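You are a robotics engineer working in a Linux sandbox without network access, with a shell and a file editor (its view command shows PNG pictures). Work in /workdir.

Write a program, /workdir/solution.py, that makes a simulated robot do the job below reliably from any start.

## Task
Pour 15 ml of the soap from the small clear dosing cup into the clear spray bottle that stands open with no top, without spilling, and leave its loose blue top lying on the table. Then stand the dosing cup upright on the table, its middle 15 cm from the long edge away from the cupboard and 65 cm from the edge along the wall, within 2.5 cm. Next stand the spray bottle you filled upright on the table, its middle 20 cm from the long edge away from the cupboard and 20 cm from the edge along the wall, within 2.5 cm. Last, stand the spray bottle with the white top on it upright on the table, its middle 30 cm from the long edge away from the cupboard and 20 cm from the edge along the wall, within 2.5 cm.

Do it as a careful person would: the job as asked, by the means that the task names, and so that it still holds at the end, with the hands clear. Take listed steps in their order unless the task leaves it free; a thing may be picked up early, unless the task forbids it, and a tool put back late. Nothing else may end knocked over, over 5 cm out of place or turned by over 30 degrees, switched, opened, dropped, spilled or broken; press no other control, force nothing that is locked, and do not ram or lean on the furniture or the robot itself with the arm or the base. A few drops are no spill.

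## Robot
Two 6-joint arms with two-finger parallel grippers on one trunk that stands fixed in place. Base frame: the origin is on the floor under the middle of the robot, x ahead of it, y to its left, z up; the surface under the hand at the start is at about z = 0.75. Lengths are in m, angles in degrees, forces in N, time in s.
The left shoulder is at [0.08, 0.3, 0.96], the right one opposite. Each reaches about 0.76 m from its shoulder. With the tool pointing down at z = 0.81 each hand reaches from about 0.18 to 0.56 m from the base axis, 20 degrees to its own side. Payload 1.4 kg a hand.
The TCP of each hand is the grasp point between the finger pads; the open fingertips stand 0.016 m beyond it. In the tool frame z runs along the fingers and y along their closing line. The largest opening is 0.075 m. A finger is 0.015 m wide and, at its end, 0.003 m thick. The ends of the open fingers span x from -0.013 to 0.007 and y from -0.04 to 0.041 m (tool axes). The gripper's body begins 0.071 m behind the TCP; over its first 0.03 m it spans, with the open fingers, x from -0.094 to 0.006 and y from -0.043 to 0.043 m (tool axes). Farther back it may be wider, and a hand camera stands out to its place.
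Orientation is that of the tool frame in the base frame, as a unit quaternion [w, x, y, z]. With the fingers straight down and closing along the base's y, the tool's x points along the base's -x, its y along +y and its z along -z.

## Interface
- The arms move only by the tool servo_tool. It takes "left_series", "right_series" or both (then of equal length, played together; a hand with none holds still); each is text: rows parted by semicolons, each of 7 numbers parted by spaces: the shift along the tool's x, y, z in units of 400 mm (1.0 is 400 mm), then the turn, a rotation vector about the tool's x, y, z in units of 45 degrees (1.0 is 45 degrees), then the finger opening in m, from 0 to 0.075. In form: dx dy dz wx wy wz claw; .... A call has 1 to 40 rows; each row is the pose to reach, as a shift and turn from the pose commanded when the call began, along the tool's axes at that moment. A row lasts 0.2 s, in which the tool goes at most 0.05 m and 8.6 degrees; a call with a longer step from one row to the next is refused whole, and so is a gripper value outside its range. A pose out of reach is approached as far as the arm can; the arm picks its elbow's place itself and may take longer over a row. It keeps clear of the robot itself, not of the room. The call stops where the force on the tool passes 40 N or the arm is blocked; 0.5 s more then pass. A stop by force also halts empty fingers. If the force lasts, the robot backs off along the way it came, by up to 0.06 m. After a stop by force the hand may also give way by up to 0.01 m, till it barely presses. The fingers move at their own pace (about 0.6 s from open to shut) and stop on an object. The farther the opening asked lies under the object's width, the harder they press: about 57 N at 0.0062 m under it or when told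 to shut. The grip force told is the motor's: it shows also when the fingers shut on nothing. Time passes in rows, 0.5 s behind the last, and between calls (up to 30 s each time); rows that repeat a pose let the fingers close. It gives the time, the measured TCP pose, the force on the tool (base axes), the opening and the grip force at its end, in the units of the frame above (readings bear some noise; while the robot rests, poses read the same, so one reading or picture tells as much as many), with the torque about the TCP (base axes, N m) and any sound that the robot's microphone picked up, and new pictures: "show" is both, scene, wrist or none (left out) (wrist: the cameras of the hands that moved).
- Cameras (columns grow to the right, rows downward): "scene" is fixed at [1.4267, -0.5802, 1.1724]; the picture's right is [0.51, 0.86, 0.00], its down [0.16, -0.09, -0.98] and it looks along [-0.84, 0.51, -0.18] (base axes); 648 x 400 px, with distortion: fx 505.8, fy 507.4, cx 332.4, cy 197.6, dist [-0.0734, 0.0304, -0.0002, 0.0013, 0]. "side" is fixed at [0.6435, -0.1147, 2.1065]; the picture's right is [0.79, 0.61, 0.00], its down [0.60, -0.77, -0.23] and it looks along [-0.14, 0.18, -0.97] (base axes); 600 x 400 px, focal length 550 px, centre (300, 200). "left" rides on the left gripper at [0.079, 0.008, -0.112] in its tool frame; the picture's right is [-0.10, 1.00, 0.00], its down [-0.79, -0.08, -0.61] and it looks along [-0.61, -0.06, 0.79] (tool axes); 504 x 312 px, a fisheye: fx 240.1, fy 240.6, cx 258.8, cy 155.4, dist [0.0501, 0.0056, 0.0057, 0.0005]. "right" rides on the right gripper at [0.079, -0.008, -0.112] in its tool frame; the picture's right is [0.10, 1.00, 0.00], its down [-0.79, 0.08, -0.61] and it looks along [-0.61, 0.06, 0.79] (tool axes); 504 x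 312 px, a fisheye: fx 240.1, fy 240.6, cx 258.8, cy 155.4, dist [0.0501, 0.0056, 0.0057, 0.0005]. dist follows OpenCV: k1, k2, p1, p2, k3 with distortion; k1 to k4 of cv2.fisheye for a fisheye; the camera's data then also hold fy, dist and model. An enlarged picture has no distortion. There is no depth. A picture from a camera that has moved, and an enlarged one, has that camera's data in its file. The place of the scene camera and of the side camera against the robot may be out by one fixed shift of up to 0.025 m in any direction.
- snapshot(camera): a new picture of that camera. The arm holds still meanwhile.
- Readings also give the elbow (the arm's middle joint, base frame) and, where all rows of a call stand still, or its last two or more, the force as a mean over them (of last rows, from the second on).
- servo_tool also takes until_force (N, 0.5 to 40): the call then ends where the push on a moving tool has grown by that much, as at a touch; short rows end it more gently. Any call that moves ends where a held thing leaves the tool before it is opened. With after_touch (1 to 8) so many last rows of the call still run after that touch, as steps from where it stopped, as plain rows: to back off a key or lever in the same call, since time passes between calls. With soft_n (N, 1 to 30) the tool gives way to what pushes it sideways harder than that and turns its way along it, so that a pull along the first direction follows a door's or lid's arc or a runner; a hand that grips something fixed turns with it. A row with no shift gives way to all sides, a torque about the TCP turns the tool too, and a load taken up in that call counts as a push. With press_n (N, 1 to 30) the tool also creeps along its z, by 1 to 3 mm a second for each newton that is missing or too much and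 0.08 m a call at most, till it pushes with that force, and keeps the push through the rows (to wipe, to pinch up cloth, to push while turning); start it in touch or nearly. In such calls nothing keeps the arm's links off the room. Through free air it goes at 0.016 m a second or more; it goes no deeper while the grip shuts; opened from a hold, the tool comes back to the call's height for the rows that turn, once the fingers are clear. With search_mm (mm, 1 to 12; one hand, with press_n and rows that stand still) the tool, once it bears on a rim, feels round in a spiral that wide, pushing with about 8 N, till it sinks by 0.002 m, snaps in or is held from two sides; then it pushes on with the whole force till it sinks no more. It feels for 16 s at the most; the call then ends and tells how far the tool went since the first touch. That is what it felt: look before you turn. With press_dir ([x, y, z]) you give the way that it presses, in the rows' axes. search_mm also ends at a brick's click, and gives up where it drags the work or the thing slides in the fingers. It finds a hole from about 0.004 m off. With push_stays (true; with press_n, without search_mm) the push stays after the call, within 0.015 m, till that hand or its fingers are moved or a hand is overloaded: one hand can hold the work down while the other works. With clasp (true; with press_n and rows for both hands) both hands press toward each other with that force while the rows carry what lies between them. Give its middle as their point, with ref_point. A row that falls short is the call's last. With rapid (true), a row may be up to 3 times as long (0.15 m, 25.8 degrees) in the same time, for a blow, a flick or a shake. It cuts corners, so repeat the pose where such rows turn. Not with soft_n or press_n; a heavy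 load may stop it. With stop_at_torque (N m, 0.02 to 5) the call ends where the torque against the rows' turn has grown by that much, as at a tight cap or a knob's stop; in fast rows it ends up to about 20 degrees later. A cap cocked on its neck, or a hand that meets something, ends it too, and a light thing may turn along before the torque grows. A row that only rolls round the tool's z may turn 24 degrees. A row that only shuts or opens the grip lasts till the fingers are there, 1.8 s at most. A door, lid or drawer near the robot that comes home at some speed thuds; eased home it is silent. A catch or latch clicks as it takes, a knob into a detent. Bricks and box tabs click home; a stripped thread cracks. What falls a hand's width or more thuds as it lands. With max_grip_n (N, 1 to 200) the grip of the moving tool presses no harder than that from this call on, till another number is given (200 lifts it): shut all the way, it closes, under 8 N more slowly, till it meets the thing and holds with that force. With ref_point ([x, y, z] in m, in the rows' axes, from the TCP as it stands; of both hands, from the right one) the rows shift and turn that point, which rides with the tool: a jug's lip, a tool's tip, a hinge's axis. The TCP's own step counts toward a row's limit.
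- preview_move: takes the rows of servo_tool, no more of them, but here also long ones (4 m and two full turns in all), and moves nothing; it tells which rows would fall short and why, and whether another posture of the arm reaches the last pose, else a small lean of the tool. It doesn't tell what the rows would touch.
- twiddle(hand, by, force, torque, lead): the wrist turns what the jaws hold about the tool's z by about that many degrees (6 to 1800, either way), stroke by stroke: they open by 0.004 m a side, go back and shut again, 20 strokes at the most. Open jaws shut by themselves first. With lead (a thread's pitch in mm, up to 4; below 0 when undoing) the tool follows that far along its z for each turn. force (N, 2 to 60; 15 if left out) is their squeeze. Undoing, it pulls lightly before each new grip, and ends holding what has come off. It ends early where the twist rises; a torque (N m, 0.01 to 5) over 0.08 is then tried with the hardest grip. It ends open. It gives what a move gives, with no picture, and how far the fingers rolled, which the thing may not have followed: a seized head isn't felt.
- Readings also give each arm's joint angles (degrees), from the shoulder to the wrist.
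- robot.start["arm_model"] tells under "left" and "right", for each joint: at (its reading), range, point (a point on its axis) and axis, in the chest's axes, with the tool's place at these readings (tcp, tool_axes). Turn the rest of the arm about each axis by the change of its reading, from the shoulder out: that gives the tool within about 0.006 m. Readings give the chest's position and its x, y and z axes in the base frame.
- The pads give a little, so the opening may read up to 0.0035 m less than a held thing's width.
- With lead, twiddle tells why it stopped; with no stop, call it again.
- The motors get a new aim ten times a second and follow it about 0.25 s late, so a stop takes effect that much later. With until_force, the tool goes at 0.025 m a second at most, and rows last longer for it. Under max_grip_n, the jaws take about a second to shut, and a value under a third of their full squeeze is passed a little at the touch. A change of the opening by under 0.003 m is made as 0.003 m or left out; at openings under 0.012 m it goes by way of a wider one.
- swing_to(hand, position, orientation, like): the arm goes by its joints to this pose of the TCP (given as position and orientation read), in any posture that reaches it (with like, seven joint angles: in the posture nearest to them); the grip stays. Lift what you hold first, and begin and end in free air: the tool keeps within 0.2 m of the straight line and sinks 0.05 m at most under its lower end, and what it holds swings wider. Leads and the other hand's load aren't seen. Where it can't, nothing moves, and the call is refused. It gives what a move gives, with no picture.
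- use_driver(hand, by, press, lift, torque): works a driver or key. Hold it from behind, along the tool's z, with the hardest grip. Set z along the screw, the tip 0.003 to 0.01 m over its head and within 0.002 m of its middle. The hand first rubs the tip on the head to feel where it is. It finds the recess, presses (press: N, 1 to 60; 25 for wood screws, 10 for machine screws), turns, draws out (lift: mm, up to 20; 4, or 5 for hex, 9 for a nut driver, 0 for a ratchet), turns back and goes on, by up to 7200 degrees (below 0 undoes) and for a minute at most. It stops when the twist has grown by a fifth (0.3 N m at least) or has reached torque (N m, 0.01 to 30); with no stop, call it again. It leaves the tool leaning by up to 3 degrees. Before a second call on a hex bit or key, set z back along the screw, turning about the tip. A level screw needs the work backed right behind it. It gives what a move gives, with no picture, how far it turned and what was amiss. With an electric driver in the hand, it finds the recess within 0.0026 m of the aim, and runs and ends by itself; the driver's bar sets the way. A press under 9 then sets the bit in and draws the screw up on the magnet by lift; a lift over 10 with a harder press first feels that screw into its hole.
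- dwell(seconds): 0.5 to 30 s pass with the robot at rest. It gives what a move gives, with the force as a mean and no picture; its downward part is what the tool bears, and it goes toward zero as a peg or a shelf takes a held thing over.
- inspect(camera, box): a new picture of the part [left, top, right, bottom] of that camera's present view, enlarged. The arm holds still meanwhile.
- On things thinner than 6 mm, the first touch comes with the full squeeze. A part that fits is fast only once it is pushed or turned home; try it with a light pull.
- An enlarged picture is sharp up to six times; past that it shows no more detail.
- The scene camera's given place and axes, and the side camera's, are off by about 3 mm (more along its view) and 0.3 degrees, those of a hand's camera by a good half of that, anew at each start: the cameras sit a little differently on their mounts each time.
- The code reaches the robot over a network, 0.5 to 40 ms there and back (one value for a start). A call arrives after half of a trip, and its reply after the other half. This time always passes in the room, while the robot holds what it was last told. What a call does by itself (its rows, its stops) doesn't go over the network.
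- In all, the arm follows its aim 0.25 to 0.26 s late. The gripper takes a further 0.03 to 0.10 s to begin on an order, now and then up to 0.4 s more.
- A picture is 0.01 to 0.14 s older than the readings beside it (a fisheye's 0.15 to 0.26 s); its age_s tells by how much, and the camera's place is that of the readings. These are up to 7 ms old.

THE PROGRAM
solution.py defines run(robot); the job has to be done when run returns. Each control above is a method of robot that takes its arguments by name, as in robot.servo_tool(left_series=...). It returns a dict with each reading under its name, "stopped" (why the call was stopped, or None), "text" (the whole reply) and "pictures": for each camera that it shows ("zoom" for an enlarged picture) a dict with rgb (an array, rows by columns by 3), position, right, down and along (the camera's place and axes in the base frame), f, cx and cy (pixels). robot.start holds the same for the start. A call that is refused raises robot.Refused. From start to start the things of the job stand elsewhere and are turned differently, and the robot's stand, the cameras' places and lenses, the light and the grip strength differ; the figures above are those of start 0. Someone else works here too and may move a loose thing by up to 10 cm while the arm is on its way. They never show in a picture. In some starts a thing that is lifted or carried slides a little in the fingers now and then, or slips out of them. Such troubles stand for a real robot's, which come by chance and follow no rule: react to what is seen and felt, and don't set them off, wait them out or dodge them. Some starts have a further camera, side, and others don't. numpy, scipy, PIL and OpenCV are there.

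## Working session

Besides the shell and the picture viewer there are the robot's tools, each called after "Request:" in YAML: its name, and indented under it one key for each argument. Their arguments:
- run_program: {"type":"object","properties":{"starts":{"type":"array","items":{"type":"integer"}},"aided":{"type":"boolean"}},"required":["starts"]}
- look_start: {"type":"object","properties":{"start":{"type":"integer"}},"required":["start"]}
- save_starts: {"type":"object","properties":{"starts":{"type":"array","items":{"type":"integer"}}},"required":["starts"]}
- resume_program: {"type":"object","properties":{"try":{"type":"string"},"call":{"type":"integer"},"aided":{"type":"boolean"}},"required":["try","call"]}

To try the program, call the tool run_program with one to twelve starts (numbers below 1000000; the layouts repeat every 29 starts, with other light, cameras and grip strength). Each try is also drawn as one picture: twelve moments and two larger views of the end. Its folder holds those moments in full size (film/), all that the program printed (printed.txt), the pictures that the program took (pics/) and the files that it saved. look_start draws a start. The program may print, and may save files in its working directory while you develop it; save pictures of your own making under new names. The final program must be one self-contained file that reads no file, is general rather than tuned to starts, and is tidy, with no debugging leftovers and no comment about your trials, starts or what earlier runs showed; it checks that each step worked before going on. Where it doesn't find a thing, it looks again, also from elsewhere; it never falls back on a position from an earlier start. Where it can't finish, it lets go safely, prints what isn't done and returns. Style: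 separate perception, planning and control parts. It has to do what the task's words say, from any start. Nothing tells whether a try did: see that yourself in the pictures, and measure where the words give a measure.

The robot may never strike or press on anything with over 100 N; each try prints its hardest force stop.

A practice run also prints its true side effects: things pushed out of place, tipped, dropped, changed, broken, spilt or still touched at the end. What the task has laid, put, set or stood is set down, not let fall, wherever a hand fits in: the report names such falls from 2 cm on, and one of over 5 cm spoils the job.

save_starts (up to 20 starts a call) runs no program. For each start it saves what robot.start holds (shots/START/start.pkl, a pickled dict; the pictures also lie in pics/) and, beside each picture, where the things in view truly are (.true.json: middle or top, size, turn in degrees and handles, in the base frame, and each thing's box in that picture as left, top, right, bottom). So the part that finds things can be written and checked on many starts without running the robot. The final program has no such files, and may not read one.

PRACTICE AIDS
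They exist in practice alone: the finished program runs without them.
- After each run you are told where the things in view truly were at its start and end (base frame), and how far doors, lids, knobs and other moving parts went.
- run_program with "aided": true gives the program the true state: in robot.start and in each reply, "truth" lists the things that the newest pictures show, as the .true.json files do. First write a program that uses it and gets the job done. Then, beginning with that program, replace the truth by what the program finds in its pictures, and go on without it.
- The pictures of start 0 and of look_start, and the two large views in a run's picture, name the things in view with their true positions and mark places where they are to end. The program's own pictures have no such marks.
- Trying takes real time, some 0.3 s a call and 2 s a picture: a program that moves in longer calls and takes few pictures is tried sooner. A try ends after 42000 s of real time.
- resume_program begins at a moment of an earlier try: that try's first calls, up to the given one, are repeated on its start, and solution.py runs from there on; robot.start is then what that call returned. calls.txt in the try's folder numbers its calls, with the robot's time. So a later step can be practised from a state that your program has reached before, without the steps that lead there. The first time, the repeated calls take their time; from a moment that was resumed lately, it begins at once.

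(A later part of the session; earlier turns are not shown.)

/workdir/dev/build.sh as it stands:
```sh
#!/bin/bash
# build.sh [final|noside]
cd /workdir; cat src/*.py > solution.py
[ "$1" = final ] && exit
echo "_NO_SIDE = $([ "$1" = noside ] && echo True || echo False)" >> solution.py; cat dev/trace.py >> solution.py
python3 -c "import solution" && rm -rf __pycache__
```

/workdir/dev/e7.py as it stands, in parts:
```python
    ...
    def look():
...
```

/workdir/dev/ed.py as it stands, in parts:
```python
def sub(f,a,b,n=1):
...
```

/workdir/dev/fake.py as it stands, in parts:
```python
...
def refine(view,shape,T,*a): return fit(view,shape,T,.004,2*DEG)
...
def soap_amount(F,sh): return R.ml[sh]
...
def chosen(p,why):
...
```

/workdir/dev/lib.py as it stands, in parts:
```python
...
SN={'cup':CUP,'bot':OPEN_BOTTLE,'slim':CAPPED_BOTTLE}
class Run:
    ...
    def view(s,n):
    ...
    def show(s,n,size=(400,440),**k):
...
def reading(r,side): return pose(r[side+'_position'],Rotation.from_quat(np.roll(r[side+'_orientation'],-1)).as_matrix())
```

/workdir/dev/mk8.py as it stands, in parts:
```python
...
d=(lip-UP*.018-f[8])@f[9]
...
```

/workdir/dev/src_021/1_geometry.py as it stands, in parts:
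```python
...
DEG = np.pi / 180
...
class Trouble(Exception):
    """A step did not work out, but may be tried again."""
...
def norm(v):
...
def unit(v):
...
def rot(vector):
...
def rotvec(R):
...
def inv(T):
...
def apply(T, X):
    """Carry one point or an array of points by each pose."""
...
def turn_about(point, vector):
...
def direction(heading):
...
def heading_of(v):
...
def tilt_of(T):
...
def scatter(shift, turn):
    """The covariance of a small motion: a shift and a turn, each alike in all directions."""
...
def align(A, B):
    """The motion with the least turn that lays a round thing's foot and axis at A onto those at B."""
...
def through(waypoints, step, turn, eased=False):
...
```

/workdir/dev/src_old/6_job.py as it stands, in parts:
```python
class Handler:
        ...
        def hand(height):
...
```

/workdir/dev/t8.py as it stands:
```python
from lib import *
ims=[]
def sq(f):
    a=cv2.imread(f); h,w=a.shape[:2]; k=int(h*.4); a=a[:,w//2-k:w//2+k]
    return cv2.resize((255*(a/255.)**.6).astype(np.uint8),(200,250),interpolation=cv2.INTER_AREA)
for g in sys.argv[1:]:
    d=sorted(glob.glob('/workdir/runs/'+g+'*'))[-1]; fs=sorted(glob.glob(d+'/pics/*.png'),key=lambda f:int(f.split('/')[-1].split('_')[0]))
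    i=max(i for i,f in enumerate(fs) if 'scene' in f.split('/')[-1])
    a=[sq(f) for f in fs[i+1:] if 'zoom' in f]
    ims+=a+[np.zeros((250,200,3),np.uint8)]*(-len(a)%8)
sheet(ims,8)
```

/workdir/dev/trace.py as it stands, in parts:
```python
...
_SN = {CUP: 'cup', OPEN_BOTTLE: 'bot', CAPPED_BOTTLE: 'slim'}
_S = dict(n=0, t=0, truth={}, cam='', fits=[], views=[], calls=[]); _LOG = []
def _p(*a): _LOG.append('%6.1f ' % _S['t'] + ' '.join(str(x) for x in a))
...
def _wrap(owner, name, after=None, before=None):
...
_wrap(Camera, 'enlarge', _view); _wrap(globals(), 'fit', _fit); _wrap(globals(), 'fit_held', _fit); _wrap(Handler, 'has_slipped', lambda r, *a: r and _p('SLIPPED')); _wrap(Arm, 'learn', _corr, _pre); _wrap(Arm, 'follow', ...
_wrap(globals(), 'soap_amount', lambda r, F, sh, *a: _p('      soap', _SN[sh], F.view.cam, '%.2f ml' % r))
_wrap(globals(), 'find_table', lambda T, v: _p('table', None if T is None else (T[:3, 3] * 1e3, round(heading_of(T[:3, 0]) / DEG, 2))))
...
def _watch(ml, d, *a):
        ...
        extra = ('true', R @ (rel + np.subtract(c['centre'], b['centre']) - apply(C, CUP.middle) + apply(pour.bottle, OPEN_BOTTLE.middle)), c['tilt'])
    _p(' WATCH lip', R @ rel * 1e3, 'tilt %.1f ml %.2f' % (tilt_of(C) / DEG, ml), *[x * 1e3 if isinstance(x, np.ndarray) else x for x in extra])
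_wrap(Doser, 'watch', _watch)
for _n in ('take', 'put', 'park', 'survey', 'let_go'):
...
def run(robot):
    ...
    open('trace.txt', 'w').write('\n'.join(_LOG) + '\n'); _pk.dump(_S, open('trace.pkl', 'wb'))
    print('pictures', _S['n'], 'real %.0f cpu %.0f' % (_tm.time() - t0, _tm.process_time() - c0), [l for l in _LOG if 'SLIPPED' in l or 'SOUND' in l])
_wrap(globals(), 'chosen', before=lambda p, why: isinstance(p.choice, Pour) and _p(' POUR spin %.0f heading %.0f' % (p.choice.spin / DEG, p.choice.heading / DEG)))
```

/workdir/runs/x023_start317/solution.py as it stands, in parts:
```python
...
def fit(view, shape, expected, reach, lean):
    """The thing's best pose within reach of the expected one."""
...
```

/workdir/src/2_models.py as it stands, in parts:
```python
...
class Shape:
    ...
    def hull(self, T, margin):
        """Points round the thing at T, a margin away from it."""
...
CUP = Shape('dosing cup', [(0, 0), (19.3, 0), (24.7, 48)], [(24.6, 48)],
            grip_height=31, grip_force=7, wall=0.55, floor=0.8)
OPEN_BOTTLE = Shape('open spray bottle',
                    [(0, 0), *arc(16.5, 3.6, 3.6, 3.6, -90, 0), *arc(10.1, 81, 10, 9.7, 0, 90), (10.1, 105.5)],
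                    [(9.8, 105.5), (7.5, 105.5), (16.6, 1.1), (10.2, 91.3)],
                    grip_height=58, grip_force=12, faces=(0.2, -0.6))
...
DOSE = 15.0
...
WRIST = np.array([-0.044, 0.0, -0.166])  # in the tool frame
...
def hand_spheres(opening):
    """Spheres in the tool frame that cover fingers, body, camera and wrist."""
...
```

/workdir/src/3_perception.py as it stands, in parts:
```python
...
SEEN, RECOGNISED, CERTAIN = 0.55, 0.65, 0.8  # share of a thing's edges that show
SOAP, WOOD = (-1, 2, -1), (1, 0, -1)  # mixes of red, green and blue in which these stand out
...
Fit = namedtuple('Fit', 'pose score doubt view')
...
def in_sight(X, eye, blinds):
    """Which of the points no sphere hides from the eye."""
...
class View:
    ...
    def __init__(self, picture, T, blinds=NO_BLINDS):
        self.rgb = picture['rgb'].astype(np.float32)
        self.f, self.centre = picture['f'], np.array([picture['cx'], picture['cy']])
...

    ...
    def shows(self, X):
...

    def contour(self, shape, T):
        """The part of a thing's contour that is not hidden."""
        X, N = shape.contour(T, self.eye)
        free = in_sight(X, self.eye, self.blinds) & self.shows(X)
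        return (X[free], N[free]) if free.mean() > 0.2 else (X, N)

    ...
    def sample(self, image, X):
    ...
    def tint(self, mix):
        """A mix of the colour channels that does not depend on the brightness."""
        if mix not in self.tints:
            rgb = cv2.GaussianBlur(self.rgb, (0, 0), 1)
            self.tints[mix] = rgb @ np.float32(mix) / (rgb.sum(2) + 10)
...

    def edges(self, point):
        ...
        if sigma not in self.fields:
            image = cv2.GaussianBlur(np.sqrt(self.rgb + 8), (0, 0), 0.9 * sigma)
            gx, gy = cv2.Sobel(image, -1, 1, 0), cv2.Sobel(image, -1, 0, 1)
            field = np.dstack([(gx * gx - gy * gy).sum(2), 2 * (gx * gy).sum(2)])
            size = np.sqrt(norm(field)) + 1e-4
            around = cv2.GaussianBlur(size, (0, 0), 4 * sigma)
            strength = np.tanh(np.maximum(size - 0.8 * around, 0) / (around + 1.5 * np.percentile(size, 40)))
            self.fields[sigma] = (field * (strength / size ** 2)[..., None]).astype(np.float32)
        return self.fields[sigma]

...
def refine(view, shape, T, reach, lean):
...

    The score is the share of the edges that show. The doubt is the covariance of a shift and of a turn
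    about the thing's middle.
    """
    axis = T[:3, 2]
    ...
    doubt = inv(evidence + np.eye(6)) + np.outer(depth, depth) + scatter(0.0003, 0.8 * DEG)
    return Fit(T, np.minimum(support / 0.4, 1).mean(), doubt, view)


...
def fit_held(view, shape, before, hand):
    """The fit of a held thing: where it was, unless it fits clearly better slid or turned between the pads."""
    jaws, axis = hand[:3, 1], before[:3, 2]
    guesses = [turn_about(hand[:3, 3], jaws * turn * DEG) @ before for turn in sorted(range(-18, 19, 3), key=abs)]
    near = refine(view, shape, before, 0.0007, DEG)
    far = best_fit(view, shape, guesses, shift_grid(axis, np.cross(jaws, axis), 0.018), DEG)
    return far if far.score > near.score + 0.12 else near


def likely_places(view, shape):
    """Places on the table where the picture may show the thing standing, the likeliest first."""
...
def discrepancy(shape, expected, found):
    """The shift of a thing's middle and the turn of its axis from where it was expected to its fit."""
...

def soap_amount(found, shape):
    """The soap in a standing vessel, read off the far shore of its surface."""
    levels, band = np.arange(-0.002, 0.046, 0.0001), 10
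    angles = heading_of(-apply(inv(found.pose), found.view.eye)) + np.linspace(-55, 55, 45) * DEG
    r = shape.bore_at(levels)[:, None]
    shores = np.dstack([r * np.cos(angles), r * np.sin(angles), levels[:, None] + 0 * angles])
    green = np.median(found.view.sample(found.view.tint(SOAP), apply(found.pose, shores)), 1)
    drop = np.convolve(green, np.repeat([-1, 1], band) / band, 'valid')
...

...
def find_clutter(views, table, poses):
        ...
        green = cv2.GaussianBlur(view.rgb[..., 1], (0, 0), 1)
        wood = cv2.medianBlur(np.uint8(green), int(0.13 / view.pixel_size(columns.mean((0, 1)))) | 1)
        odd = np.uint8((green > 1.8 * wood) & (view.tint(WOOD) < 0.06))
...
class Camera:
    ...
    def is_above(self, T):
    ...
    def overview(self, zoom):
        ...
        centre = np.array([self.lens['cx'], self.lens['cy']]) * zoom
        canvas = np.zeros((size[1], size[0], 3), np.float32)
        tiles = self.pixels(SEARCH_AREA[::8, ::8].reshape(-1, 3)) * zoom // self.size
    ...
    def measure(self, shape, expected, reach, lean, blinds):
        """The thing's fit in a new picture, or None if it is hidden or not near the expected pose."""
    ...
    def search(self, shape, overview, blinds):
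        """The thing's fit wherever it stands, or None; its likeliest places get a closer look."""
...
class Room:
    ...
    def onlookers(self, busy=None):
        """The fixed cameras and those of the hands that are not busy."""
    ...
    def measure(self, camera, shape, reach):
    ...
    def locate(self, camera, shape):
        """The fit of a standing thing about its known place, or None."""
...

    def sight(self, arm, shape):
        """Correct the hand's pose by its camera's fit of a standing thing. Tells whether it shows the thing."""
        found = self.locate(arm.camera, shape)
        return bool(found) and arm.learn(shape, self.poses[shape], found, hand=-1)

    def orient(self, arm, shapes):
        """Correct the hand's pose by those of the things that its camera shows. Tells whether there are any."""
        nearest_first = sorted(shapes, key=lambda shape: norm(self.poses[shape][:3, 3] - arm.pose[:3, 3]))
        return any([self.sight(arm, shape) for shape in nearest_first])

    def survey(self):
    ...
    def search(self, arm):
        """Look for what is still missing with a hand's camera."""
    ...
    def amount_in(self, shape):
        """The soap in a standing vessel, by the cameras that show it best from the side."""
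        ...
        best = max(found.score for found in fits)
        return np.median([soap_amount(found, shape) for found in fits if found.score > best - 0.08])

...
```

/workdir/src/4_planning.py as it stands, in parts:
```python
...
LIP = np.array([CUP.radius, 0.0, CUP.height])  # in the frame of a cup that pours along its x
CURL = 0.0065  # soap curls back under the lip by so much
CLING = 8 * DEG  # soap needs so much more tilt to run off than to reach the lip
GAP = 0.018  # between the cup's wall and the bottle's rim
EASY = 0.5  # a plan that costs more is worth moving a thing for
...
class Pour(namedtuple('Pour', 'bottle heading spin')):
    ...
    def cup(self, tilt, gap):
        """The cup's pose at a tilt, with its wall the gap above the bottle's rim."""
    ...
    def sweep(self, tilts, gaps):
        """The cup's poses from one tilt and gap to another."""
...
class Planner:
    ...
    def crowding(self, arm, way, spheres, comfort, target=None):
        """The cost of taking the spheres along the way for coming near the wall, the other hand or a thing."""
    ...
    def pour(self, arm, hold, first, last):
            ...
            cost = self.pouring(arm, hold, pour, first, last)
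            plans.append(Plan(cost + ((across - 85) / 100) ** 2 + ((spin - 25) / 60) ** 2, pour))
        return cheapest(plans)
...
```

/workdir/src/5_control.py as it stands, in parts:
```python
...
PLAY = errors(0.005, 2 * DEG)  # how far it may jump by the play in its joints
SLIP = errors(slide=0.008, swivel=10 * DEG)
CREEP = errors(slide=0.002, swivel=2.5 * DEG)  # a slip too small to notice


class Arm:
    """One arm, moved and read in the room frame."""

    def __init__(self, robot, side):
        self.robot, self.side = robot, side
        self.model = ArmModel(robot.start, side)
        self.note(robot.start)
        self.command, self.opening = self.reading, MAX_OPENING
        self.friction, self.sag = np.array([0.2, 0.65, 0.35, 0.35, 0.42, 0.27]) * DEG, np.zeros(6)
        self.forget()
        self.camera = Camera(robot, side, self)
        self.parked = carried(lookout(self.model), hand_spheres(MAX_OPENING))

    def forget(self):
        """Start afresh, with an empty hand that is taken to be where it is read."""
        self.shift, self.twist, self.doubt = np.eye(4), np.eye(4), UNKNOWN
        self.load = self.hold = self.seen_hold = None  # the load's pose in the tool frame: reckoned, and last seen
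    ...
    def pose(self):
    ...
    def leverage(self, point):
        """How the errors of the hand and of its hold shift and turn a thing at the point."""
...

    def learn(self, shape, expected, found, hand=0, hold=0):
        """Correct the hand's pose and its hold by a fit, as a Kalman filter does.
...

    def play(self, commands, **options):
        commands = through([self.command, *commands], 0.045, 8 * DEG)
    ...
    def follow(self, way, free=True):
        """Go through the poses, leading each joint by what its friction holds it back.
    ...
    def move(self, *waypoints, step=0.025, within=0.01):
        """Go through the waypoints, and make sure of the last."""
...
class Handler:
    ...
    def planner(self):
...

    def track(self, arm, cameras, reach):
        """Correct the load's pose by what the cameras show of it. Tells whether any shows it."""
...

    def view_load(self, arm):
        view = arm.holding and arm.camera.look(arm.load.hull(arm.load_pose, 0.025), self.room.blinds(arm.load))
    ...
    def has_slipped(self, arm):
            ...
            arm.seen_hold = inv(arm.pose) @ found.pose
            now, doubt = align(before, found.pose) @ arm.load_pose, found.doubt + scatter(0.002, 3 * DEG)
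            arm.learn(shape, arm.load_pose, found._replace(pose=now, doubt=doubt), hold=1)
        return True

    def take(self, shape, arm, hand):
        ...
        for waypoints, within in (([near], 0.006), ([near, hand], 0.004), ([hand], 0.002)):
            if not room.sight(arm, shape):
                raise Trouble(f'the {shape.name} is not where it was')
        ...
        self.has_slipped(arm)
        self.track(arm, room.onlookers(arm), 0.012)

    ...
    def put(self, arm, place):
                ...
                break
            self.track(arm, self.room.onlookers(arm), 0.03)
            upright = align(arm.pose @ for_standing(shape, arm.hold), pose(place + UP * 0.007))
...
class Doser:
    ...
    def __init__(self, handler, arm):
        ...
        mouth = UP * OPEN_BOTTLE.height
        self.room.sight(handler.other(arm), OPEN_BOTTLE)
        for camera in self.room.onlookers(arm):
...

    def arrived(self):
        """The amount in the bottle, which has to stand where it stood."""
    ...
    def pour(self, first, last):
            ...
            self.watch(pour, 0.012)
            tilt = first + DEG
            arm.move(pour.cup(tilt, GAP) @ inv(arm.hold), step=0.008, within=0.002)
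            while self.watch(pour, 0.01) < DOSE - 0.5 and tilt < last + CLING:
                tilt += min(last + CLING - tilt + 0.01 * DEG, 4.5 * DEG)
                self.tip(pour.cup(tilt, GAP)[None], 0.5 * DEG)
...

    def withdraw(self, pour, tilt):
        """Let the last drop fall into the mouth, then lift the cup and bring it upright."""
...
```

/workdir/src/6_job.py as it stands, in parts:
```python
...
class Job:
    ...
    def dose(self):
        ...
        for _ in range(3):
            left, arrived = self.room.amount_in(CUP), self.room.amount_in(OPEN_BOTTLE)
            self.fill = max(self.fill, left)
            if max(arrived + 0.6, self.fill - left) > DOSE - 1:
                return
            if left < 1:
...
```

View /workdir/dev/a.png

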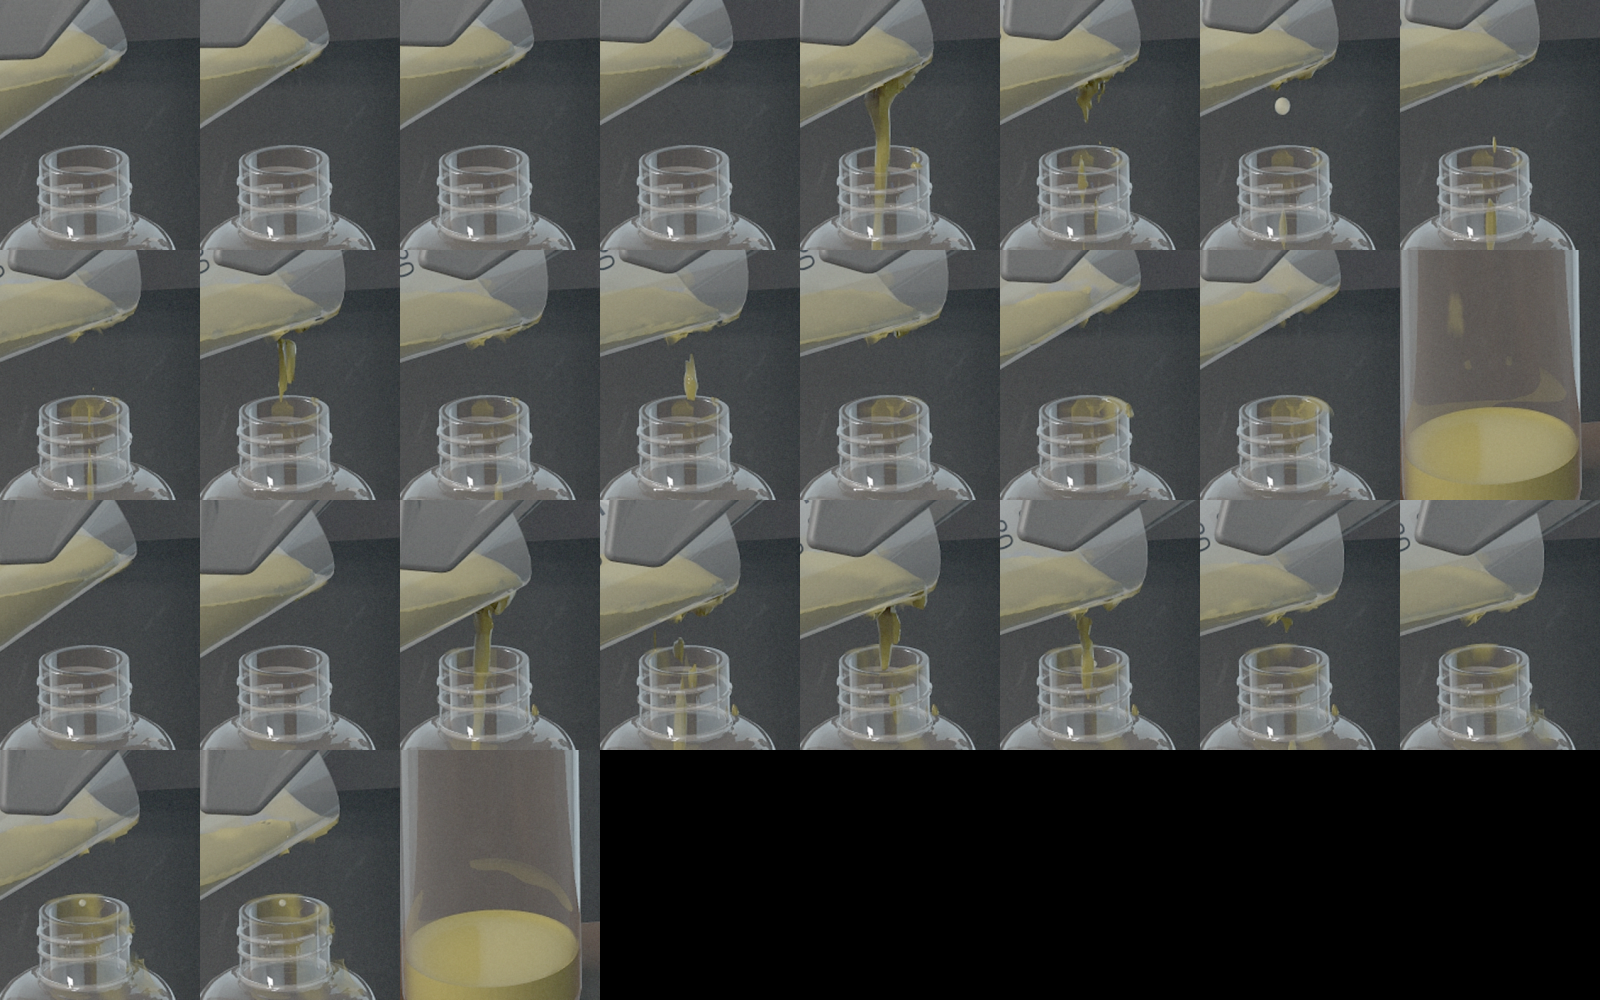

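```bash
cd /workdir
cp -r src dev/src_023; python3 - <<'E'
import re,glob,collections,numpy as np
D=collections.defaultdict(list)
for f in glob.glob('/workdir/runs/02[23]*/trace.txt'):
    for l in open(f):
        m=re.search(r'#(\d+) (\w+) +(\w+) +([\d.]+) vis ([\d.]+)',l)
        if m: D[m[2],m[3]].append((float(m[4]),float(m[5])))
for k,v in sorted(D.items()):
    v=np.array(v); s=v[:,0]; n=s*np.minimum(2*v[:,1],1)
    print(k,len(v),'vis pct',np.percentile(v[:,1],[1,5,25,50]).round(2),'seen',(s>.55).sum(),'lost',((s>.55)&(n<=.55)).sum(),'score pct',np.percentile(s,[1,5,25,50]).round(2))
E
cat dev/fake.py | head -70; cat dev/ed.py
```

```text
('HELD', 'bot') 101 vis pct [0.84 0.85 0.86 0.87] seen 101 lost 0 score pct [0.59 0.62 0.65 0.69]
('HELD', 'cup') 329 vis pct [0.6  0.63 0.66 0.68] seen 329 lost 0 score pct [0.63 0.7  0.81 0.86]
('HELD', 'slim') 88 vis pct [0.38 0.55 0.58 0.6 ] seen 88 lost 1 score pct [0.66 0.72 0.77 0.8 ]
('left', 'bot') 418 vis pct [0.51 0.89 1.   1.  ] seen 389 lost 1 score pct [0.4  0.48 0.72 0.76]
('left', 'cup') 268 vis pct [0.27 0.32 0.43 0.52] seen 233 lost 29 score pct [0.21 0.41 0.66 0.74]
('left', 'slim') 102 vis pct [0.81 0.81 1.   1.  ] seen 102 lost 0 score pct [0.68 0.71 0.74 0.76]
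('right', 'bot') 367 vis pct [0.36 0.45 0.55 0.67] seen 337 lost 0 score pct [0.37 0.41 0.73 0.81]
('right', 'cup') 164 vis pct [0.39 0.75 1.   1.  ] seen 163 lost 1 score pct [0.74 0.84 0.92 0.98]
('right', 'slim') 99 vis pct [0.4  0.43 0.48 0.77] seen 99 lost 1 score pct [0.63 0.7  0.74 0.76]
('scene', 'bot') 584 vis pct [0.49 0.59 0.8  1.  ] seen 544 lost 5 score pct [0.31 0.37 0.71 0.77]
('scene', 'cup') 520 vis pct [0.47 0.53 0.64 0.88] seen 518 lost 0 score pct [0.68 0.77 0.86 0.97]
('scene', 'slim') 332 vis pct [0.39 0.46 0.63 1.  ] seen 330 lost 0 score pct [0.63 0.74 0.82 0.84]
('side', 'bot') 83 vis pct [0.26 0.38 0.53 1.  ] seen 77 lost 4 score pct [0.29 0.47 0.77 0.93]
('side', 'cup') 177 vis pct [0.27 0.34 0.39 0.49] seen 176 lost 9 score pct [0.69 0.78 0.87 0.93]
('side', 'slim') 34 vis pct [0.32 0.34 1.   1.  ] seen 34 lost 1 score pct [0.82 0.84 0.85 0.87]
"""Offline stand-in: kinematics only, fits come from the truth. usage: fake.py [-v] layouts..."""
import sys,glob
exec(open('/workdir/dev/lib.py').read())
V='-v' in sys.argv
class Fake:
    class Refused(Exception): pass
    def __init__(s,i,hook=None):
        s.start,s.T=shot(i); s.hook=hook
        s.P={sh:pose([*s.T[TN[sh]]['centre'][:2],.75]) for sh in SHAPES}
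        s.cmd={a:reading(s.start,a) for a in ('left','right')}; s.read=dict(s.cmd); s.w={a:.075 for a in s.cmd}; s.held={}
        s.M={a:ArmModel(s.start,a) for a in s.cmd}; s.q={a:s.M[a].joints(s.cmd[a]) for a in s.cmd}
        s.ml={CUP:21.6,OPEN_BOTTLE:0.}; s.t=0; s.n=0; s.gap=(1,''); s.log=[]; s.spill=0
        s.table=pose(np.array(s.T['table top']['top'])+[-0.47,0.625,0])
        s.views=[plain_view(s.start['pictures'][k]) for k in ('scene','side') if k in s.start['pictures']]
        s.clutter=_find_clutter(s.views,s.table,s.P)
        s.clutter=s.clutter[np.min([norm(s.clutter[:,:2]-T[:2,3]) for T in s.P.values()],0)>.05]
    def reply(s):
        r={'stopped':None,'time':s.t}
        for a,T in s.read.items():
            r[a+'_position']=T[:3,3]; r[a+'_orientation']=np.roll(Rotation.from_matrix(T[:3,:3]).as_quat(),1); r[a+'_gripper_width']=s.w[a]; r[a+'_force']=[0,0,0]
        return r
    def step(s,dt):
        s.t+=dt
        C=s.P[CUP]
        while s.ml[CUP]>0.2 and tilt_of(C)>40*DEG and tilt_of(C)>np.interp(s.ml[CUP],_A,_B)+7.5*DEG:
            s.ml[CUP]-=.1
            ring=apply(C,revolve([(CUP.radius,CUP.height)])[0]); lip=ring[ring[:,2].argmin()]
            if norm(lip[:2]-s.P[OPEN_BOTTLE][:2,3])<.01: s.ml[OPEN_BOTTLE]+=.1
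            else: s.spill+=.1
        if s.hook: s.hook(s)
    def dwell(s,seconds): s.step(seconds); return s.reply()
    def servo_tool(s,**kw):
        for a in s.cmd:
            if a+'_series' not in kw: continue
            rows=np.array([[float(x) for x in r.split()] for r in kw[a+'_series'].split(';')]); base=s.cmd[a]; assert len(rows)<=40
            for r in rows:
                T=base@pose(r[:3]*.4,rot(r[3:6]*45*DEG)); d=inv(s.cmd[a])@T
                assert norm(d[:3,3])<=.05 and norm(rotvec(d[:3,:3]))<=8.6*DEG
                s.cmd[a]=T; q=s.M[a].joints(T); assert np.isfinite(q).all(); q=np.clip(q,s.M[a].low,s.M[a].high); fr=np.array([.2,.65,.35,.35,.42,.27])*DEG
                s.q[a]=np.clip(s.q[a],q-fr,q+fr); T=s.read[a]=s.M[a].tool(s.q[a])
                if r[6]>0:
                    s.w[a]=r[6]
                    if a in s.held:
                        sh,_=s.held.pop(a); s.log.append('%s z%.0f'%(sh.name[:4],(s.P[sh][2,3]-.75)*1e3)); s.P[sh]=pose([*s.P[sh][:2,3],.75])
                elif a not in s.held:
                    s.w[a]=0
                    for sh,P in s.P.items():
                        if norm(apply(P,UP*sh.grip_height)-T[:3,3])<.02: s.held[a]=(sh,inv(T)@P)
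                if a in s.held: sh,h=s.held[a]; s.P[sh]=T@h; s.P[sh][2,3]=max(s.P[sh][2,3],.75); s.w[a]=sh.width
                H=carried(T,hand_spheres(s.w[a])); mine=s.held.get(a,[None])[0]
                if mine: H=np.vstack([H,mine.spheres(s.P[mine])])
                s.gap=min(s.gap,((H[:,2]-H[:,3]).min()-.75+(.02 if mine else 0),'table t%.0f'%s.t))
                for sh,P in s.P.items():
                    if sh is mine or (mine is CUP and sh is OPEN_BOTTLE and tilt_of(s.P[CUP])>.5): continue
                    O=sh.spheres(P); s.gap=min(s.gap,((cdist(H[:,:3],O[:,:3])-O[:,3]-H[:,3:]).min(),sh.name[:4]+' t%.0f'%s.t))
                if len(s.clutter): s.gap=min(s.gap,((cdist(H[:,:3],s.clutter)-H[:,3:]).min(),'clutter t%.0f'%s.t))
                s.step(.2)
        s.step(.5); return s.reply()
_A=np.linspace(.1,40,40); _B=np.array([brimming_tilt(a) for a in _A])
class FV:
    def __init__(s,c): s.eye=c.pose[:3,3]; s.cam=c
def _fitof(view,shape):
    T=R.P[shape]; d=np.r_[0.015*(apply(T,shape.middle)-view.eye),0,0,0]
    return Fit(T,.9,np.outer(d,d)+scatter(.0004,.9*DEG),view)
def _enl(c,*a): R.n+=1; return FV(c)
Camera.enlarge=_enl
def _ov(c,z): R.n+=1 if z==1 else 7; return FV(c)
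Camera.overview=_ov
def fit(view,shape,expected,reach,lean):
    F=_fitof(view,shape); d=apply(F.pose,shape.middle)-apply(expected,shape.middle)
def sub(f,a,b,n=1):
    s=open(f).read(); assert s.count(a)==n,(f,a,s.count(a))
    open(f,'w').write(s.replace(a,b))
G,M,P,L,C,J=['/workdir/src/'+x for x in ('1_geometry.py','2_models.py','3_perception.py','4_planning.py','5_control.py','6_job.py')]
```

```bash
cd /workdir/dev; python3 - <<'E'
from ed import *
sub(L,"CURL = 0.0065","CURL = 0.006"); sub(L,"GAP = 0.018","GAP = 0.014"); sub(L,"((spin - 25) / 60)","((spin - 37) / 60)")
# visibility in the score
sub(P,'''    def contour(self, shape, T):
        """The part of a thing's contour that is not hidden."""
        X, N = shape.contour(T, self.eye)
        free = in_sight(X, self.eye, self.blinds) & self.shows(X)
''','''    def visible(self, X):
        return in_sight(X, self.eye, self.blinds) & self.shows(X)

    def contour(self, shape, T):
        """The part of a thing's contour that is not hidden."""
        X, N = shape.contour(T, self.eye)
        free = self.visible(X)
''')
sub(P,'''    The score is the share of the edges that show. The doubt is the covariance of a shift and of a turn
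    about the thing's middle.
''','''    The score is the share of the edges that show, lowered if most of the thing is hidden. The doubt is the
    covariance of a shift and of a turn about the thing's middle.
''')
sub(P,'''    return Fit(T, np.minimum(support / 0.4, 1).mean(), doubt, view)
''','''    visible = view.visible(shape.contour(T, view.eye)[0]).mean()
    return Fit(T, np.minimum(support / 0.4, 1).mean() * min(2 * visible, 1), doubt, view)
''')
sub(P,'''    jaws, axis = hand[:3, 1], before[:3, 2]
    guesses = [turn_about(hand[:3, 3], jaws * turn * DEG) @ before for turn in sorted(range(-18, 19, 3), key=abs)]
    near = refine(view, shape, before, 0.0007, DEG)
''','''    near = refine(view, shape, before, 0.0007, DEG)
    if near.score > CERTAIN:
        return near
    jaws, axis = hand[:3, 1], before[:3, 2]
    guesses = [turn_about(hand[:3, 3], jaws * turn * DEG) @ before for turn in sorted(range(-18, 19, 3), key=abs)]
''')
# memory
sub(P,'''            image = cv2.GaussianBlur(np.sqrt(self.rgb + 8), (0, 0), 0.9 * sigma)
            gx, gy = cv2.Sobel(image, -1, 1, 0), cv2.Sobel(image, -1, 0, 1)
            field = np.dstack([(gx * gx - gy * gy).sum(2), 2 * (gx * gy).sum(2)])
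            size = np.sqrt(norm(field)) + 1e-4
''','''            field = np.zeros(self.rgb.shape[:2], np.complex64)
            for channel in cv2.split(self.rgb):
                image = cv2.GaussianBlur(np.sqrt(np.float32(channel) + 8), (0, 0), 0.9 * sigma)
                field += (cv2.Sobel(image, -1, 1, 0) + 1j * cv2.Sobel(image, -1, 0, 1)) ** 2
            size = np.sqrt(np.abs(field)) + 1e-4
''')
sub(P,'''            strength = np.tanh(np.maximum(size - 0.8 * around, 0) / (around + 1.5 * np.percentile(size, 40)))
            self.fields[sigma] = (field * (strength / size ** 2)[..., None]).astype(np.float32)
''','''            grain = float(np.percentile(size[::3, ::3], 40))
            field *= np.tanh(np.maximum(size - 0.8 * around, 0) / (around + 1.5 * grain)) / size ** 2
            self.fields[sigma] = np.dstack([field.real, field.imag])
''')
sub(P,"self.rgb = picture['rgb'].astype(np.float32)","self.rgb = np.ascontiguousarray(picture['rgb'], np.uint8)")
sub(P,"rgb = cv2.GaussianBlur(self.rgb, (0, 0), 1)","rgb = cv2.GaussianBlur(np.float32(self.rgb), (0, 0), 1)")
sub(P,"canvas = np.zeros((size[1], size[0], 3), np.float32)","canvas = np.zeros((size[1], size[0], 3), np.uint8)")
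sub(P,"cv2.medianBlur(np.uint8(green),","cv2.medianBlur(green,")
# clues
sub(P,'''    def sight(self, arm, shape):
        """Correct the hand's pose by its camera's fit of a standing thing. Tells whether it shows the thing."""
        found = self.locate(arm.camera, shape)
        return bool(found) and arm.learn(shape, self.poses[shape], found, hand=-1)
''','''    def sight(self, arm, shape):
        """Clues to a hand's pose from its camera's view of a standing thing."""
        found = self.locate(arm.camera, shape)
        return [arm.clue(shape, self.poses[shape], found, hand=-1)] if found else []

    def track(self, arm, cameras, reach):
        """Clues to the pose of a hand's load from other cameras."""
        return [arm.clue(arm.load, arm.load_pose, found, scatter(camera.error, 1.5 * DEG), hand=1, hold=1)
                for camera in cameras if (found := self.measure(camera, arm.load, reach))]
''')
sub(P,"any([self.sight(arm, shape) for shape","any([arm.learn(self.sight(arm, shape)) for shape")
s=open(C).read(); a=s.index("    def learn(self"); b=s.index("    def play(self")
s=s[:a]+'''    def clue(self, shape, expected, found, doubt=0, hand=0, hold=0):
        """What a fit tells of the errors of the hand and of its hold, which show in it with the given signs."""
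        effect = self.leverage(apply(expected, shape.middle)) * np.repeat([hand, hold], [6, 3])
        return Clue(found.score, discrepancy(shape, expected, found), effect, found.doubt + doubt)

    def learn(self, clues):
        """Correct the hand's pose and its hold. Tells whether any of the clues was believable.

        They are taken to have jumped only if that agrees with clearly more of what is seen.
        """
        steady, jumped = fuse(self.doubt, clues), fuse(self.doubt + PLAY + CREEP, clues)
        support, error, self.doubt = jumped if jumped[0] > steady[0] + 0.25 else steady
        seen = pose(error[:3]) @ turn_about(apply(self.pose, WRIST), error[3:6]) @ self.pose
        self.twist = turn_about(WRIST, rotvec(self.reading[:3, :3].T @ seen[:3, :3]))
        self.shift = pose(apply(seen, WRIST) - apply(self.reading, WRIST))
        if self.load:
            self.hold = pose([error[6], 0, error[7]], rot([0, error[8], 0])) @ self.hold
        return support > 0

'''+s[b:]
a=s.index("    def track(self, arm"); b=s.index("    def view_load")
s=s[:a]+s[b:]
open(C,'w').write(s)
sub(C,'''# a slip too small to notice

''','''# a slip too small to notice

Clue = namedtuple('Clue', 'score surprise effect doubt')


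def fuse(doubt, clues):
    """Estimate the errors as a Kalman filter does, leaving out the clues that contradict better ones.

    Gives the weight of the clues that agree, the errors, and the doubt that remains.
    """
    support, error = 0, np.zeros(len(doubt))
    for score, surprise, H, noise in sorted(clues, key=lambda clue: -clue.score):
        rest, weights = surprise - H @ error, inv(H @ doubt @ H.T + noise)
        if rest @ weights @ rest < 30:
            gain = doubt @ H.T @ weights
            support, error, doubt = support + score - 0.5, error + gain @ rest, doubt - gain @ H @ doubt
    return support, error, doubt

''')
sub(C,'''            now, doubt = align(before, found.pose) @ arm.load_pose, found.doubt + scatter(0.002, 3 * DEG)
            arm.learn(shape, arm.load_pose, found._replace(pose=now, doubt=doubt), hold=1)
''','''            found = found._replace(pose=align(before, found.pose) @ arm.load_pose)
            arm.learn([arm.clue(shape, arm.load_pose, found, scatter(0.002, 3 * DEG), hold=1)])
''')
sub(C,"if not room.sight(arm, shape):","if not arm.learn(room.sight(arm, shape)):")
sub(C,"self.track(arm, room.onlookers(arm), 0.012)","arm.learn(room.track(arm, room.onlookers(arm), 0.012))")
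sub(C,"self.track(arm, self.room.onlookers(arm), 0.03)","arm.learn(self.room.track(arm, self.room.onlookers(arm), 0.03))")
sub(C,"self.room.sight(handler.other(arm), OPEN_BOTTLE)","self.room.orient(handler.other(arm), [OPEN_BOTTLE])")
s=open(C).read(); a=s.index("    def arrived(self"); b=s.index("    def withdraw(self")
s=s[:a]+'''    def bottle_stands(self):
        for gauge, bottle in self.gauges.items():
            found = self.room.measure(gauge, OPEN_BOTTLE, 0.006)
            if found and norm(np.cross(unit(bottle[:3, 3] - found.view.eye), (found.pose - bottle)[:3, 3])) < 0.004:
                return True
        return False

    def arrived(self):
        """Whether all that see the level in the bottle show the dose."""
        sides = [(gauge, bottle) for gauge, bottle in self.gauges.items() if not gauge.is_above(bottle)]
        return bool(sides) and all(soap_amount(gauge.look(OPEN_BOTTLE.hull(bottle, 0.005)), OPEN_BOTTLE, bottle)
                                   > DOSE - 0.5 for gauge, bottle in sides)

    def aim(self, pour, reach, slipped):
        """Correct the cup's pose against the bottle."""
        arm, room = self.arm, self.room
        if not self.bottle_stands():
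            raise Trouble('the open spray bottle is not where it was')
        if not arm.learn(room.track(arm, self.gauges, reach) + room.sight(arm, OPEN_BOTTLE)):
            raise Trouble('the cup is not seen over the bottle')
        way = pour.sweep((55 * DEG, 80 * DEG), (GAP, GAP)) @ inv(arm.hold)
        if slipped and self.handler.planner.crowding(arm, way, hand_spheres(arm.width), 0.02) == np.inf:
            raise Trouble('the cup has slid too far to pour')

    def tip(self, cups, turn):
        self.arm.follow(through([self.arm.pose, *cups @ inv(self.arm.hold)], 0.008, turn))

    def pour(self, first, last):
        """Pour the dose, given the cup's brimming tilts before and after. Gives the tilt reached.

        The cup is aimed before the soap runs, and then tilted steadily, since a stream that halts clogs the neck.
        The level in the bottle shows late, so it may end the pouring sooner but never prolongs it.
        """
        arm, handler = self.arm, self.handler
        pour = chosen(handler.planner.pour(arm, arm.hold, first, last), 'pour')
        back = pose(-0.02 * direction(pour.heading))  # from there the hand's camera sees the mouth
        handler.travel(arm, back @ pour.cup(0, 0.03) @ inv(arm.hold))
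        handler.has_slipped(arm)
        tilt = first - 14 * DEG
        try:
            self.tip(back @ pour.sweep((0, tilt), (0.03, 0.03)), 3 * DEG)
            self.aim(pour, 0.035, handler.has_slipped(arm))
            arm.move(back @ pour.cup(first - 4 * DEG, 0.02) @ inv(arm.hold), step=0.008)
            self.aim(pour, 0.012, handler.has_slipped(arm))
            for tilt in (first + DEG, first + 4 * DEG):
                arm.move(pour.cup(tilt, GAP) @ inv(arm.hold), step=0.004, within=0.002)
                self.aim(pour, 0.01, handler.has_slipped(arm))
            for tilt in np.arange(last + CLING, tilt + DEG, -3 * DEG)[::-1]:
                self.tip(pour.cup(tilt, GAP)[None], 0.5 * DEG)
                if self.arrived():
                    break
                if handler.has_slipped(arm):
                    self.aim(pour, 0.01, slipped=True)
            arm.wait(1.5)
            return tilt
        finally:
            if arm.holding:
                self.withdraw(pour, tilt)

'''+s[b:]
open(C,'w').write(s)
sub(P,'''def soap_amount(found, shape):
    """The soap in a standing vessel, read off the far shore of its surface."""''','''def soap_amount(view, shape, T):
    """The soap in a vessel that stands at T, read off the far shore of its surface."""''')
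sub(P,"heading_of(-apply(inv(found.pose), found.view.eye))","heading_of(-apply(inv(T), view.eye))")
sub(P,"np.median(found.view.sample(found.view.tint(SOAP), apply(found.pose, shores)), 1)","np.median(view.sample(view.tint(SOAP), apply(T, shores)), 1)")
sub(P,"soap_amount(found, shape) for","soap_amount(found.view, shape, found.pose) for")
T='/workdir/dev/trace.py'
sub(T,"lambda r, F, sh, *a: _p('      soap', _SN[sh], F.view.cam,","lambda r, v, sh, *a: _p('      soap', _SN[sh], v.cam,")
sub(T,"'tilt %.1f ml %.2f' % (tilt_of(C) / DEG, ml)","'tilt %.1f ml %.2f' % (tilt_of(C) / DEG, ml or 0)")
sub(T,"_wrap(Doser, 'watch', _watch)","""_wrap(Doser, 'aim', _watch); _wrap(Doser, 'arrived', _watch)""")
E
sed -n 70,120p fake.py
```

```text
    F=_fitof(view,shape); d=apply(F.pose,shape.middle)-apply(expected,shape.middle)
    ok=norm(d)<1.3*reach+.003 and np.arccos(min(1,F.pose[:3,2]@expected[:3,2]))<3*lean+3*DEG
    return F._replace(pose=align(expected,F.pose)@expected) if ok else F._replace(pose=expected,score=.3)
def fit_held(view,shape,before,hand): return fit(view,shape,before,.02,6*DEG)
def refine(view,shape,T,*a): return fit(view,shape,T,.004,2*DEG)
def likely_places(view,shape): return [np.r_[R.P[shape][:2,3],.75]]
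def find_table(v): return R.table
_find_clutter=find_clutter
def find_clutter(*a): return R.clutter
def soap_amount(F,sh): return R.ml[sh]
_ch=chosen
def chosen(p,why):
    if V: print('  %5.1f plan'%R.t,why,'%.2f'%p.cost,'cpu %.1f'%(time.process_time()-c0))
    R.worst=max(getattr(R,'worst',(0,'')),(round(float(p.cost),2),why)); return _ch(p,why)
def go(i,hook=None):
    global R,c0
    R=Fake(i,hook); c0=time.process_time(); print('%2d'%i,end=' '); 
    import io,contextlib; b=io.StringIO()
    with (contextlib.nullcontext() if V else contextlib.redirect_stdout(b)): run(R)
    print(b.getvalue().replace('\n',' '),'t %.0f pics %d cpu %.0f ml %.1f spill %.1f'%(R.t,R.n,time.process_time()-c0,R.ml[OPEN_BOTTLE],R.spill),
      np.round([1e3*norm(R.P[s][:3,3]-apply(R.table,[GOALS[s][0],-GOALS[s][1],0])) for s in SHAPES]),'gap %.0f %s'%(R.gap[0]*1e3,R.gap[1]),getattr(R,'worst',''),' '.join(R.log),flush=True)
if __name__=='__main__':
    for i in [int(a) for a in sys.argv[1:] if a!='-v'] or range(29): go(i)
```

```bash
cd /workdir/dev; python3 - <<'E'
from ed import *
sub(C,'''            for tilt in (first + DEG, first + 4 * DEG):
                arm.move(pour.cup(tilt, GAP) @ inv(arm.hold), step=0.004, within=0.002)
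                self.aim(pour, 0.01, handler.has_slipped(arm))
''','''            tilt = first + DEG
            arm.move(pour.cup(tilt, GAP) @ inv(arm.hold), step=0.008, within=0.002)
            self.aim(pour, 0.01, handler.has_slipped(arm))
''')
sub(C,'''                if self.arrived():
                    break
                if handler.has_slipped(arm):
                    self.aim(pour, 0.01, slipped=True)
''','''                if min(map(self.level, levels), default=0) > DOSE - 0.5:
                    break
                slipped = handler.has_slipped(arm)
                if slipped or tilt < first + CLING - DEG:
                    self.aim(pour, 0.01, slipped)
''')
s=open(C).read(); a=s.index("    def arrived(self"); b=s.index("    def aim(self")
s=s[:a]+'''    def level(self, gauge):
        view = gauge.look(OPEN_BOTTLE.hull(self.gauges[gauge], 0.005))
        return soap_amount(view, OPEN_BOTTLE, self.gauges[gauge]) if view else 0.0

'''+s[b:]
open(C,'w').write(s)
sub(C,'''        back = pose(-0.02 * direction''','''        levels = [gauge for gauge in self.gauges if not gauge.is_above(pour.bottle) and self.level(gauge) < DOSE - 2]
        back = pose(-0.02 * direction''')
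sub(P,'''        return np.median([soap_amount(found.view, shape, found.pose) for found in fits if found.score > best - 0.08])
''','''        amounts = [soap_amount(found.view, shape, found.pose) for found in fits if found.score > best - 0.08]
        return np.median([amount for amount in amounts if amount > 0] or 0)
''')
sub(J,'''            left, arrived = self.room.amount_in(CUP), self.room.amount_in(OPEN_BOTTLE)
            self.fill = max(self.fill, left)
            if max(arrived + 0.6, self.fill - left) > DOSE - 1:
''','''            left = self.room.amount_in(CUP)
            self.fill = max(self.fill, left)
            lack = DOSE - (self.fill - left)
            if lack < 3 and min(lack, DOSE - 0.6 - self.room.amount_in(OPEN_BOTTLE)) < 1:
''')
T='/workdir/dev/trace.py'
sub(T,"_wrap(Doser, 'arrived', _watch)","_wrap(Doser, 'level', lambda ml, d, g: tilt_of(d.arm.load_pose) > 1 and _watch(ml, d))")
sub(T,"print('pictures', _S['n'], 'real","import resource; print('pictures', _S['n'], 'MB', resource.getrusage(0).ru_maxrss // 1024, 'real")
sub('/workdir/dev/fake.py',"def soap_amount(F,sh)","def soap_amount(F,sh,T)")
E
python3 fake.py 0 5 12; python3 - <<'E'
import glob,pickle,numpy as np
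for d in sorted(glob.glob('/workdir/runs/02[123]*')):
    S=pickle.load(open(d+'/trace.pkl','rb')); last={}; out=[]
    for name,kw,r in S['calls']:
        for t in r.get('truth') or []:
            n=t['name']
            if n in('dosing cup','tall spray bottle','slim spray bottle','sponge','travel jar','blue spray button'):
                c=np.array(t['centre'])
                if n in last and np.linalg.norm(c-last[n])>.01 and min(r['left_gripper_width'],r['right_gripper_width'])>.052: out.append((n,r['time'],(c-last[n]).round(3).tolist()))
                last[n]=c
    if out: print(d[-12:],out)
E
```

```text
 0 Done.  t 124 pics 184 cpu 3 ml 15.4 spill 0.0 [0. 0. 0.] gap 6 spra t105 (0.31, 'move the spray bottle with the white top') dosi z0 open z0 spra z0
 5 Done.  t 144 pics 177 cpu 3 ml 15.4 spill 0.0 [0. 1. 0.] gap 6 open t107 (1.51, 'carry the dosing cup') dosi z0 open z0 spra z0
12 Done.  t 127 pics 178 cpu 3 ml 15.4 spill 0.0 [1. 0. 0.] gap 6 spra t107 (0.3, 'move the spray bottle with the white top') dosi z0 open z0 spra z0
```

```bash
cd /workdir/dev; python3 - <<'E'
from lib import *
r=Run('023*t301'); t0=time.process_time()
for f in r.S['fits']:
    if f[0]>130 or f[0]%3: continue
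    v=r.view(f[0]); v.eye,v.axes,v.blinds=f[8],f[9],f[10]
    if f[4]==0.02: continue
    t=time.process_time(); F=fit(v,SN[f[2]],f[3],f[4],f[5])
    print(f[0],f[1],f[2],'%.2f->%.2f'%(f[7],F.score),'%.1f'%(1e3*norm(F.pose[:3,3]-f[6][:3,3])),'t%.2f'%(time.process_time()-t),end=' | ')
print(v.rgb.shape, v.fields[list(v.fields)[0]].dtype, np.__version__)
E
./build.sh
```

```text
9 scene slim 0.86->0.86 0.0 t0.08 | 18 side cup 1.00->1.00 0.0 t0.06 | 21 scene cup 0.99->0.99 0.0 t0.14 | 27 right cup 0.98->0.98 0.0 t0.84 | 30 right bot 0.81->0.81 0.0 t2.38 | 33 scene bot 0.87->0.87 0.0 t0.29 | 39 left cup 0.70->0.70 0.0 t0.12 | 42 right cup 0.89->0.89 0.0 t0.21 | 45 scene cup 0.99->0.99 0.0 t0.12 | 48 scene slim 0.87->0.87 0.0 t0.18 | 51 left bot 0.82->0.82 0.0 t0.31 | 54 left bot 0.83->0.83 0.0 t0.18 | 57 scene cup 0.68->0.68 0.0 t0.15 | 60 right bot 0.91->0.91 0.0 t0.36 | 66 left cup 0.84->0.75 0.0 t0.13 | 69 left bot 0.88->0.88 0.0 t0.20 | 72 side cup 0.90->0.90 0.0 t0.11 | 75 scene bot 0.88->0.88 0.0 t0.10 | 78 scene cup 0.81->0.81 0.0 t0.16 | 81 right bot 0.98->0.98 0.0 t0.32 | 87 left cup 0.76->0.56 0.0 t0.12 | 90 left bot 0.88->0.88 0.0 t0.23 | 93 side cup 0.83->0.83 0.0 t0.13 | 96 left bot 0.66->0.66 0.0 t0.38 | 99 side cup 0.85->0.85 0.0 t0.13 | 102 left bot 0.69->0.69 0.0 t0.35 | 105 side cup 0.80->0.80 0.0 t0.13 | 108 left bot 0.68->0.68 0.0 t0.34 | 111 side cup 0.79->0.79 0.0 t0.18 | 114 left bot 0.77->0.77 0.0 t0.36 | 117 scene cup 0.94->0.94 0.0 t0.14 | 120 scene cup 0.94->0.94 0.0 t0.13 | 123 scene bot 0.74->0.74 0.0 t0.26 | 129 right cup 0.99->0.99 0.0 t0.54 | (504, 504, 3) float32 2.3.5
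```

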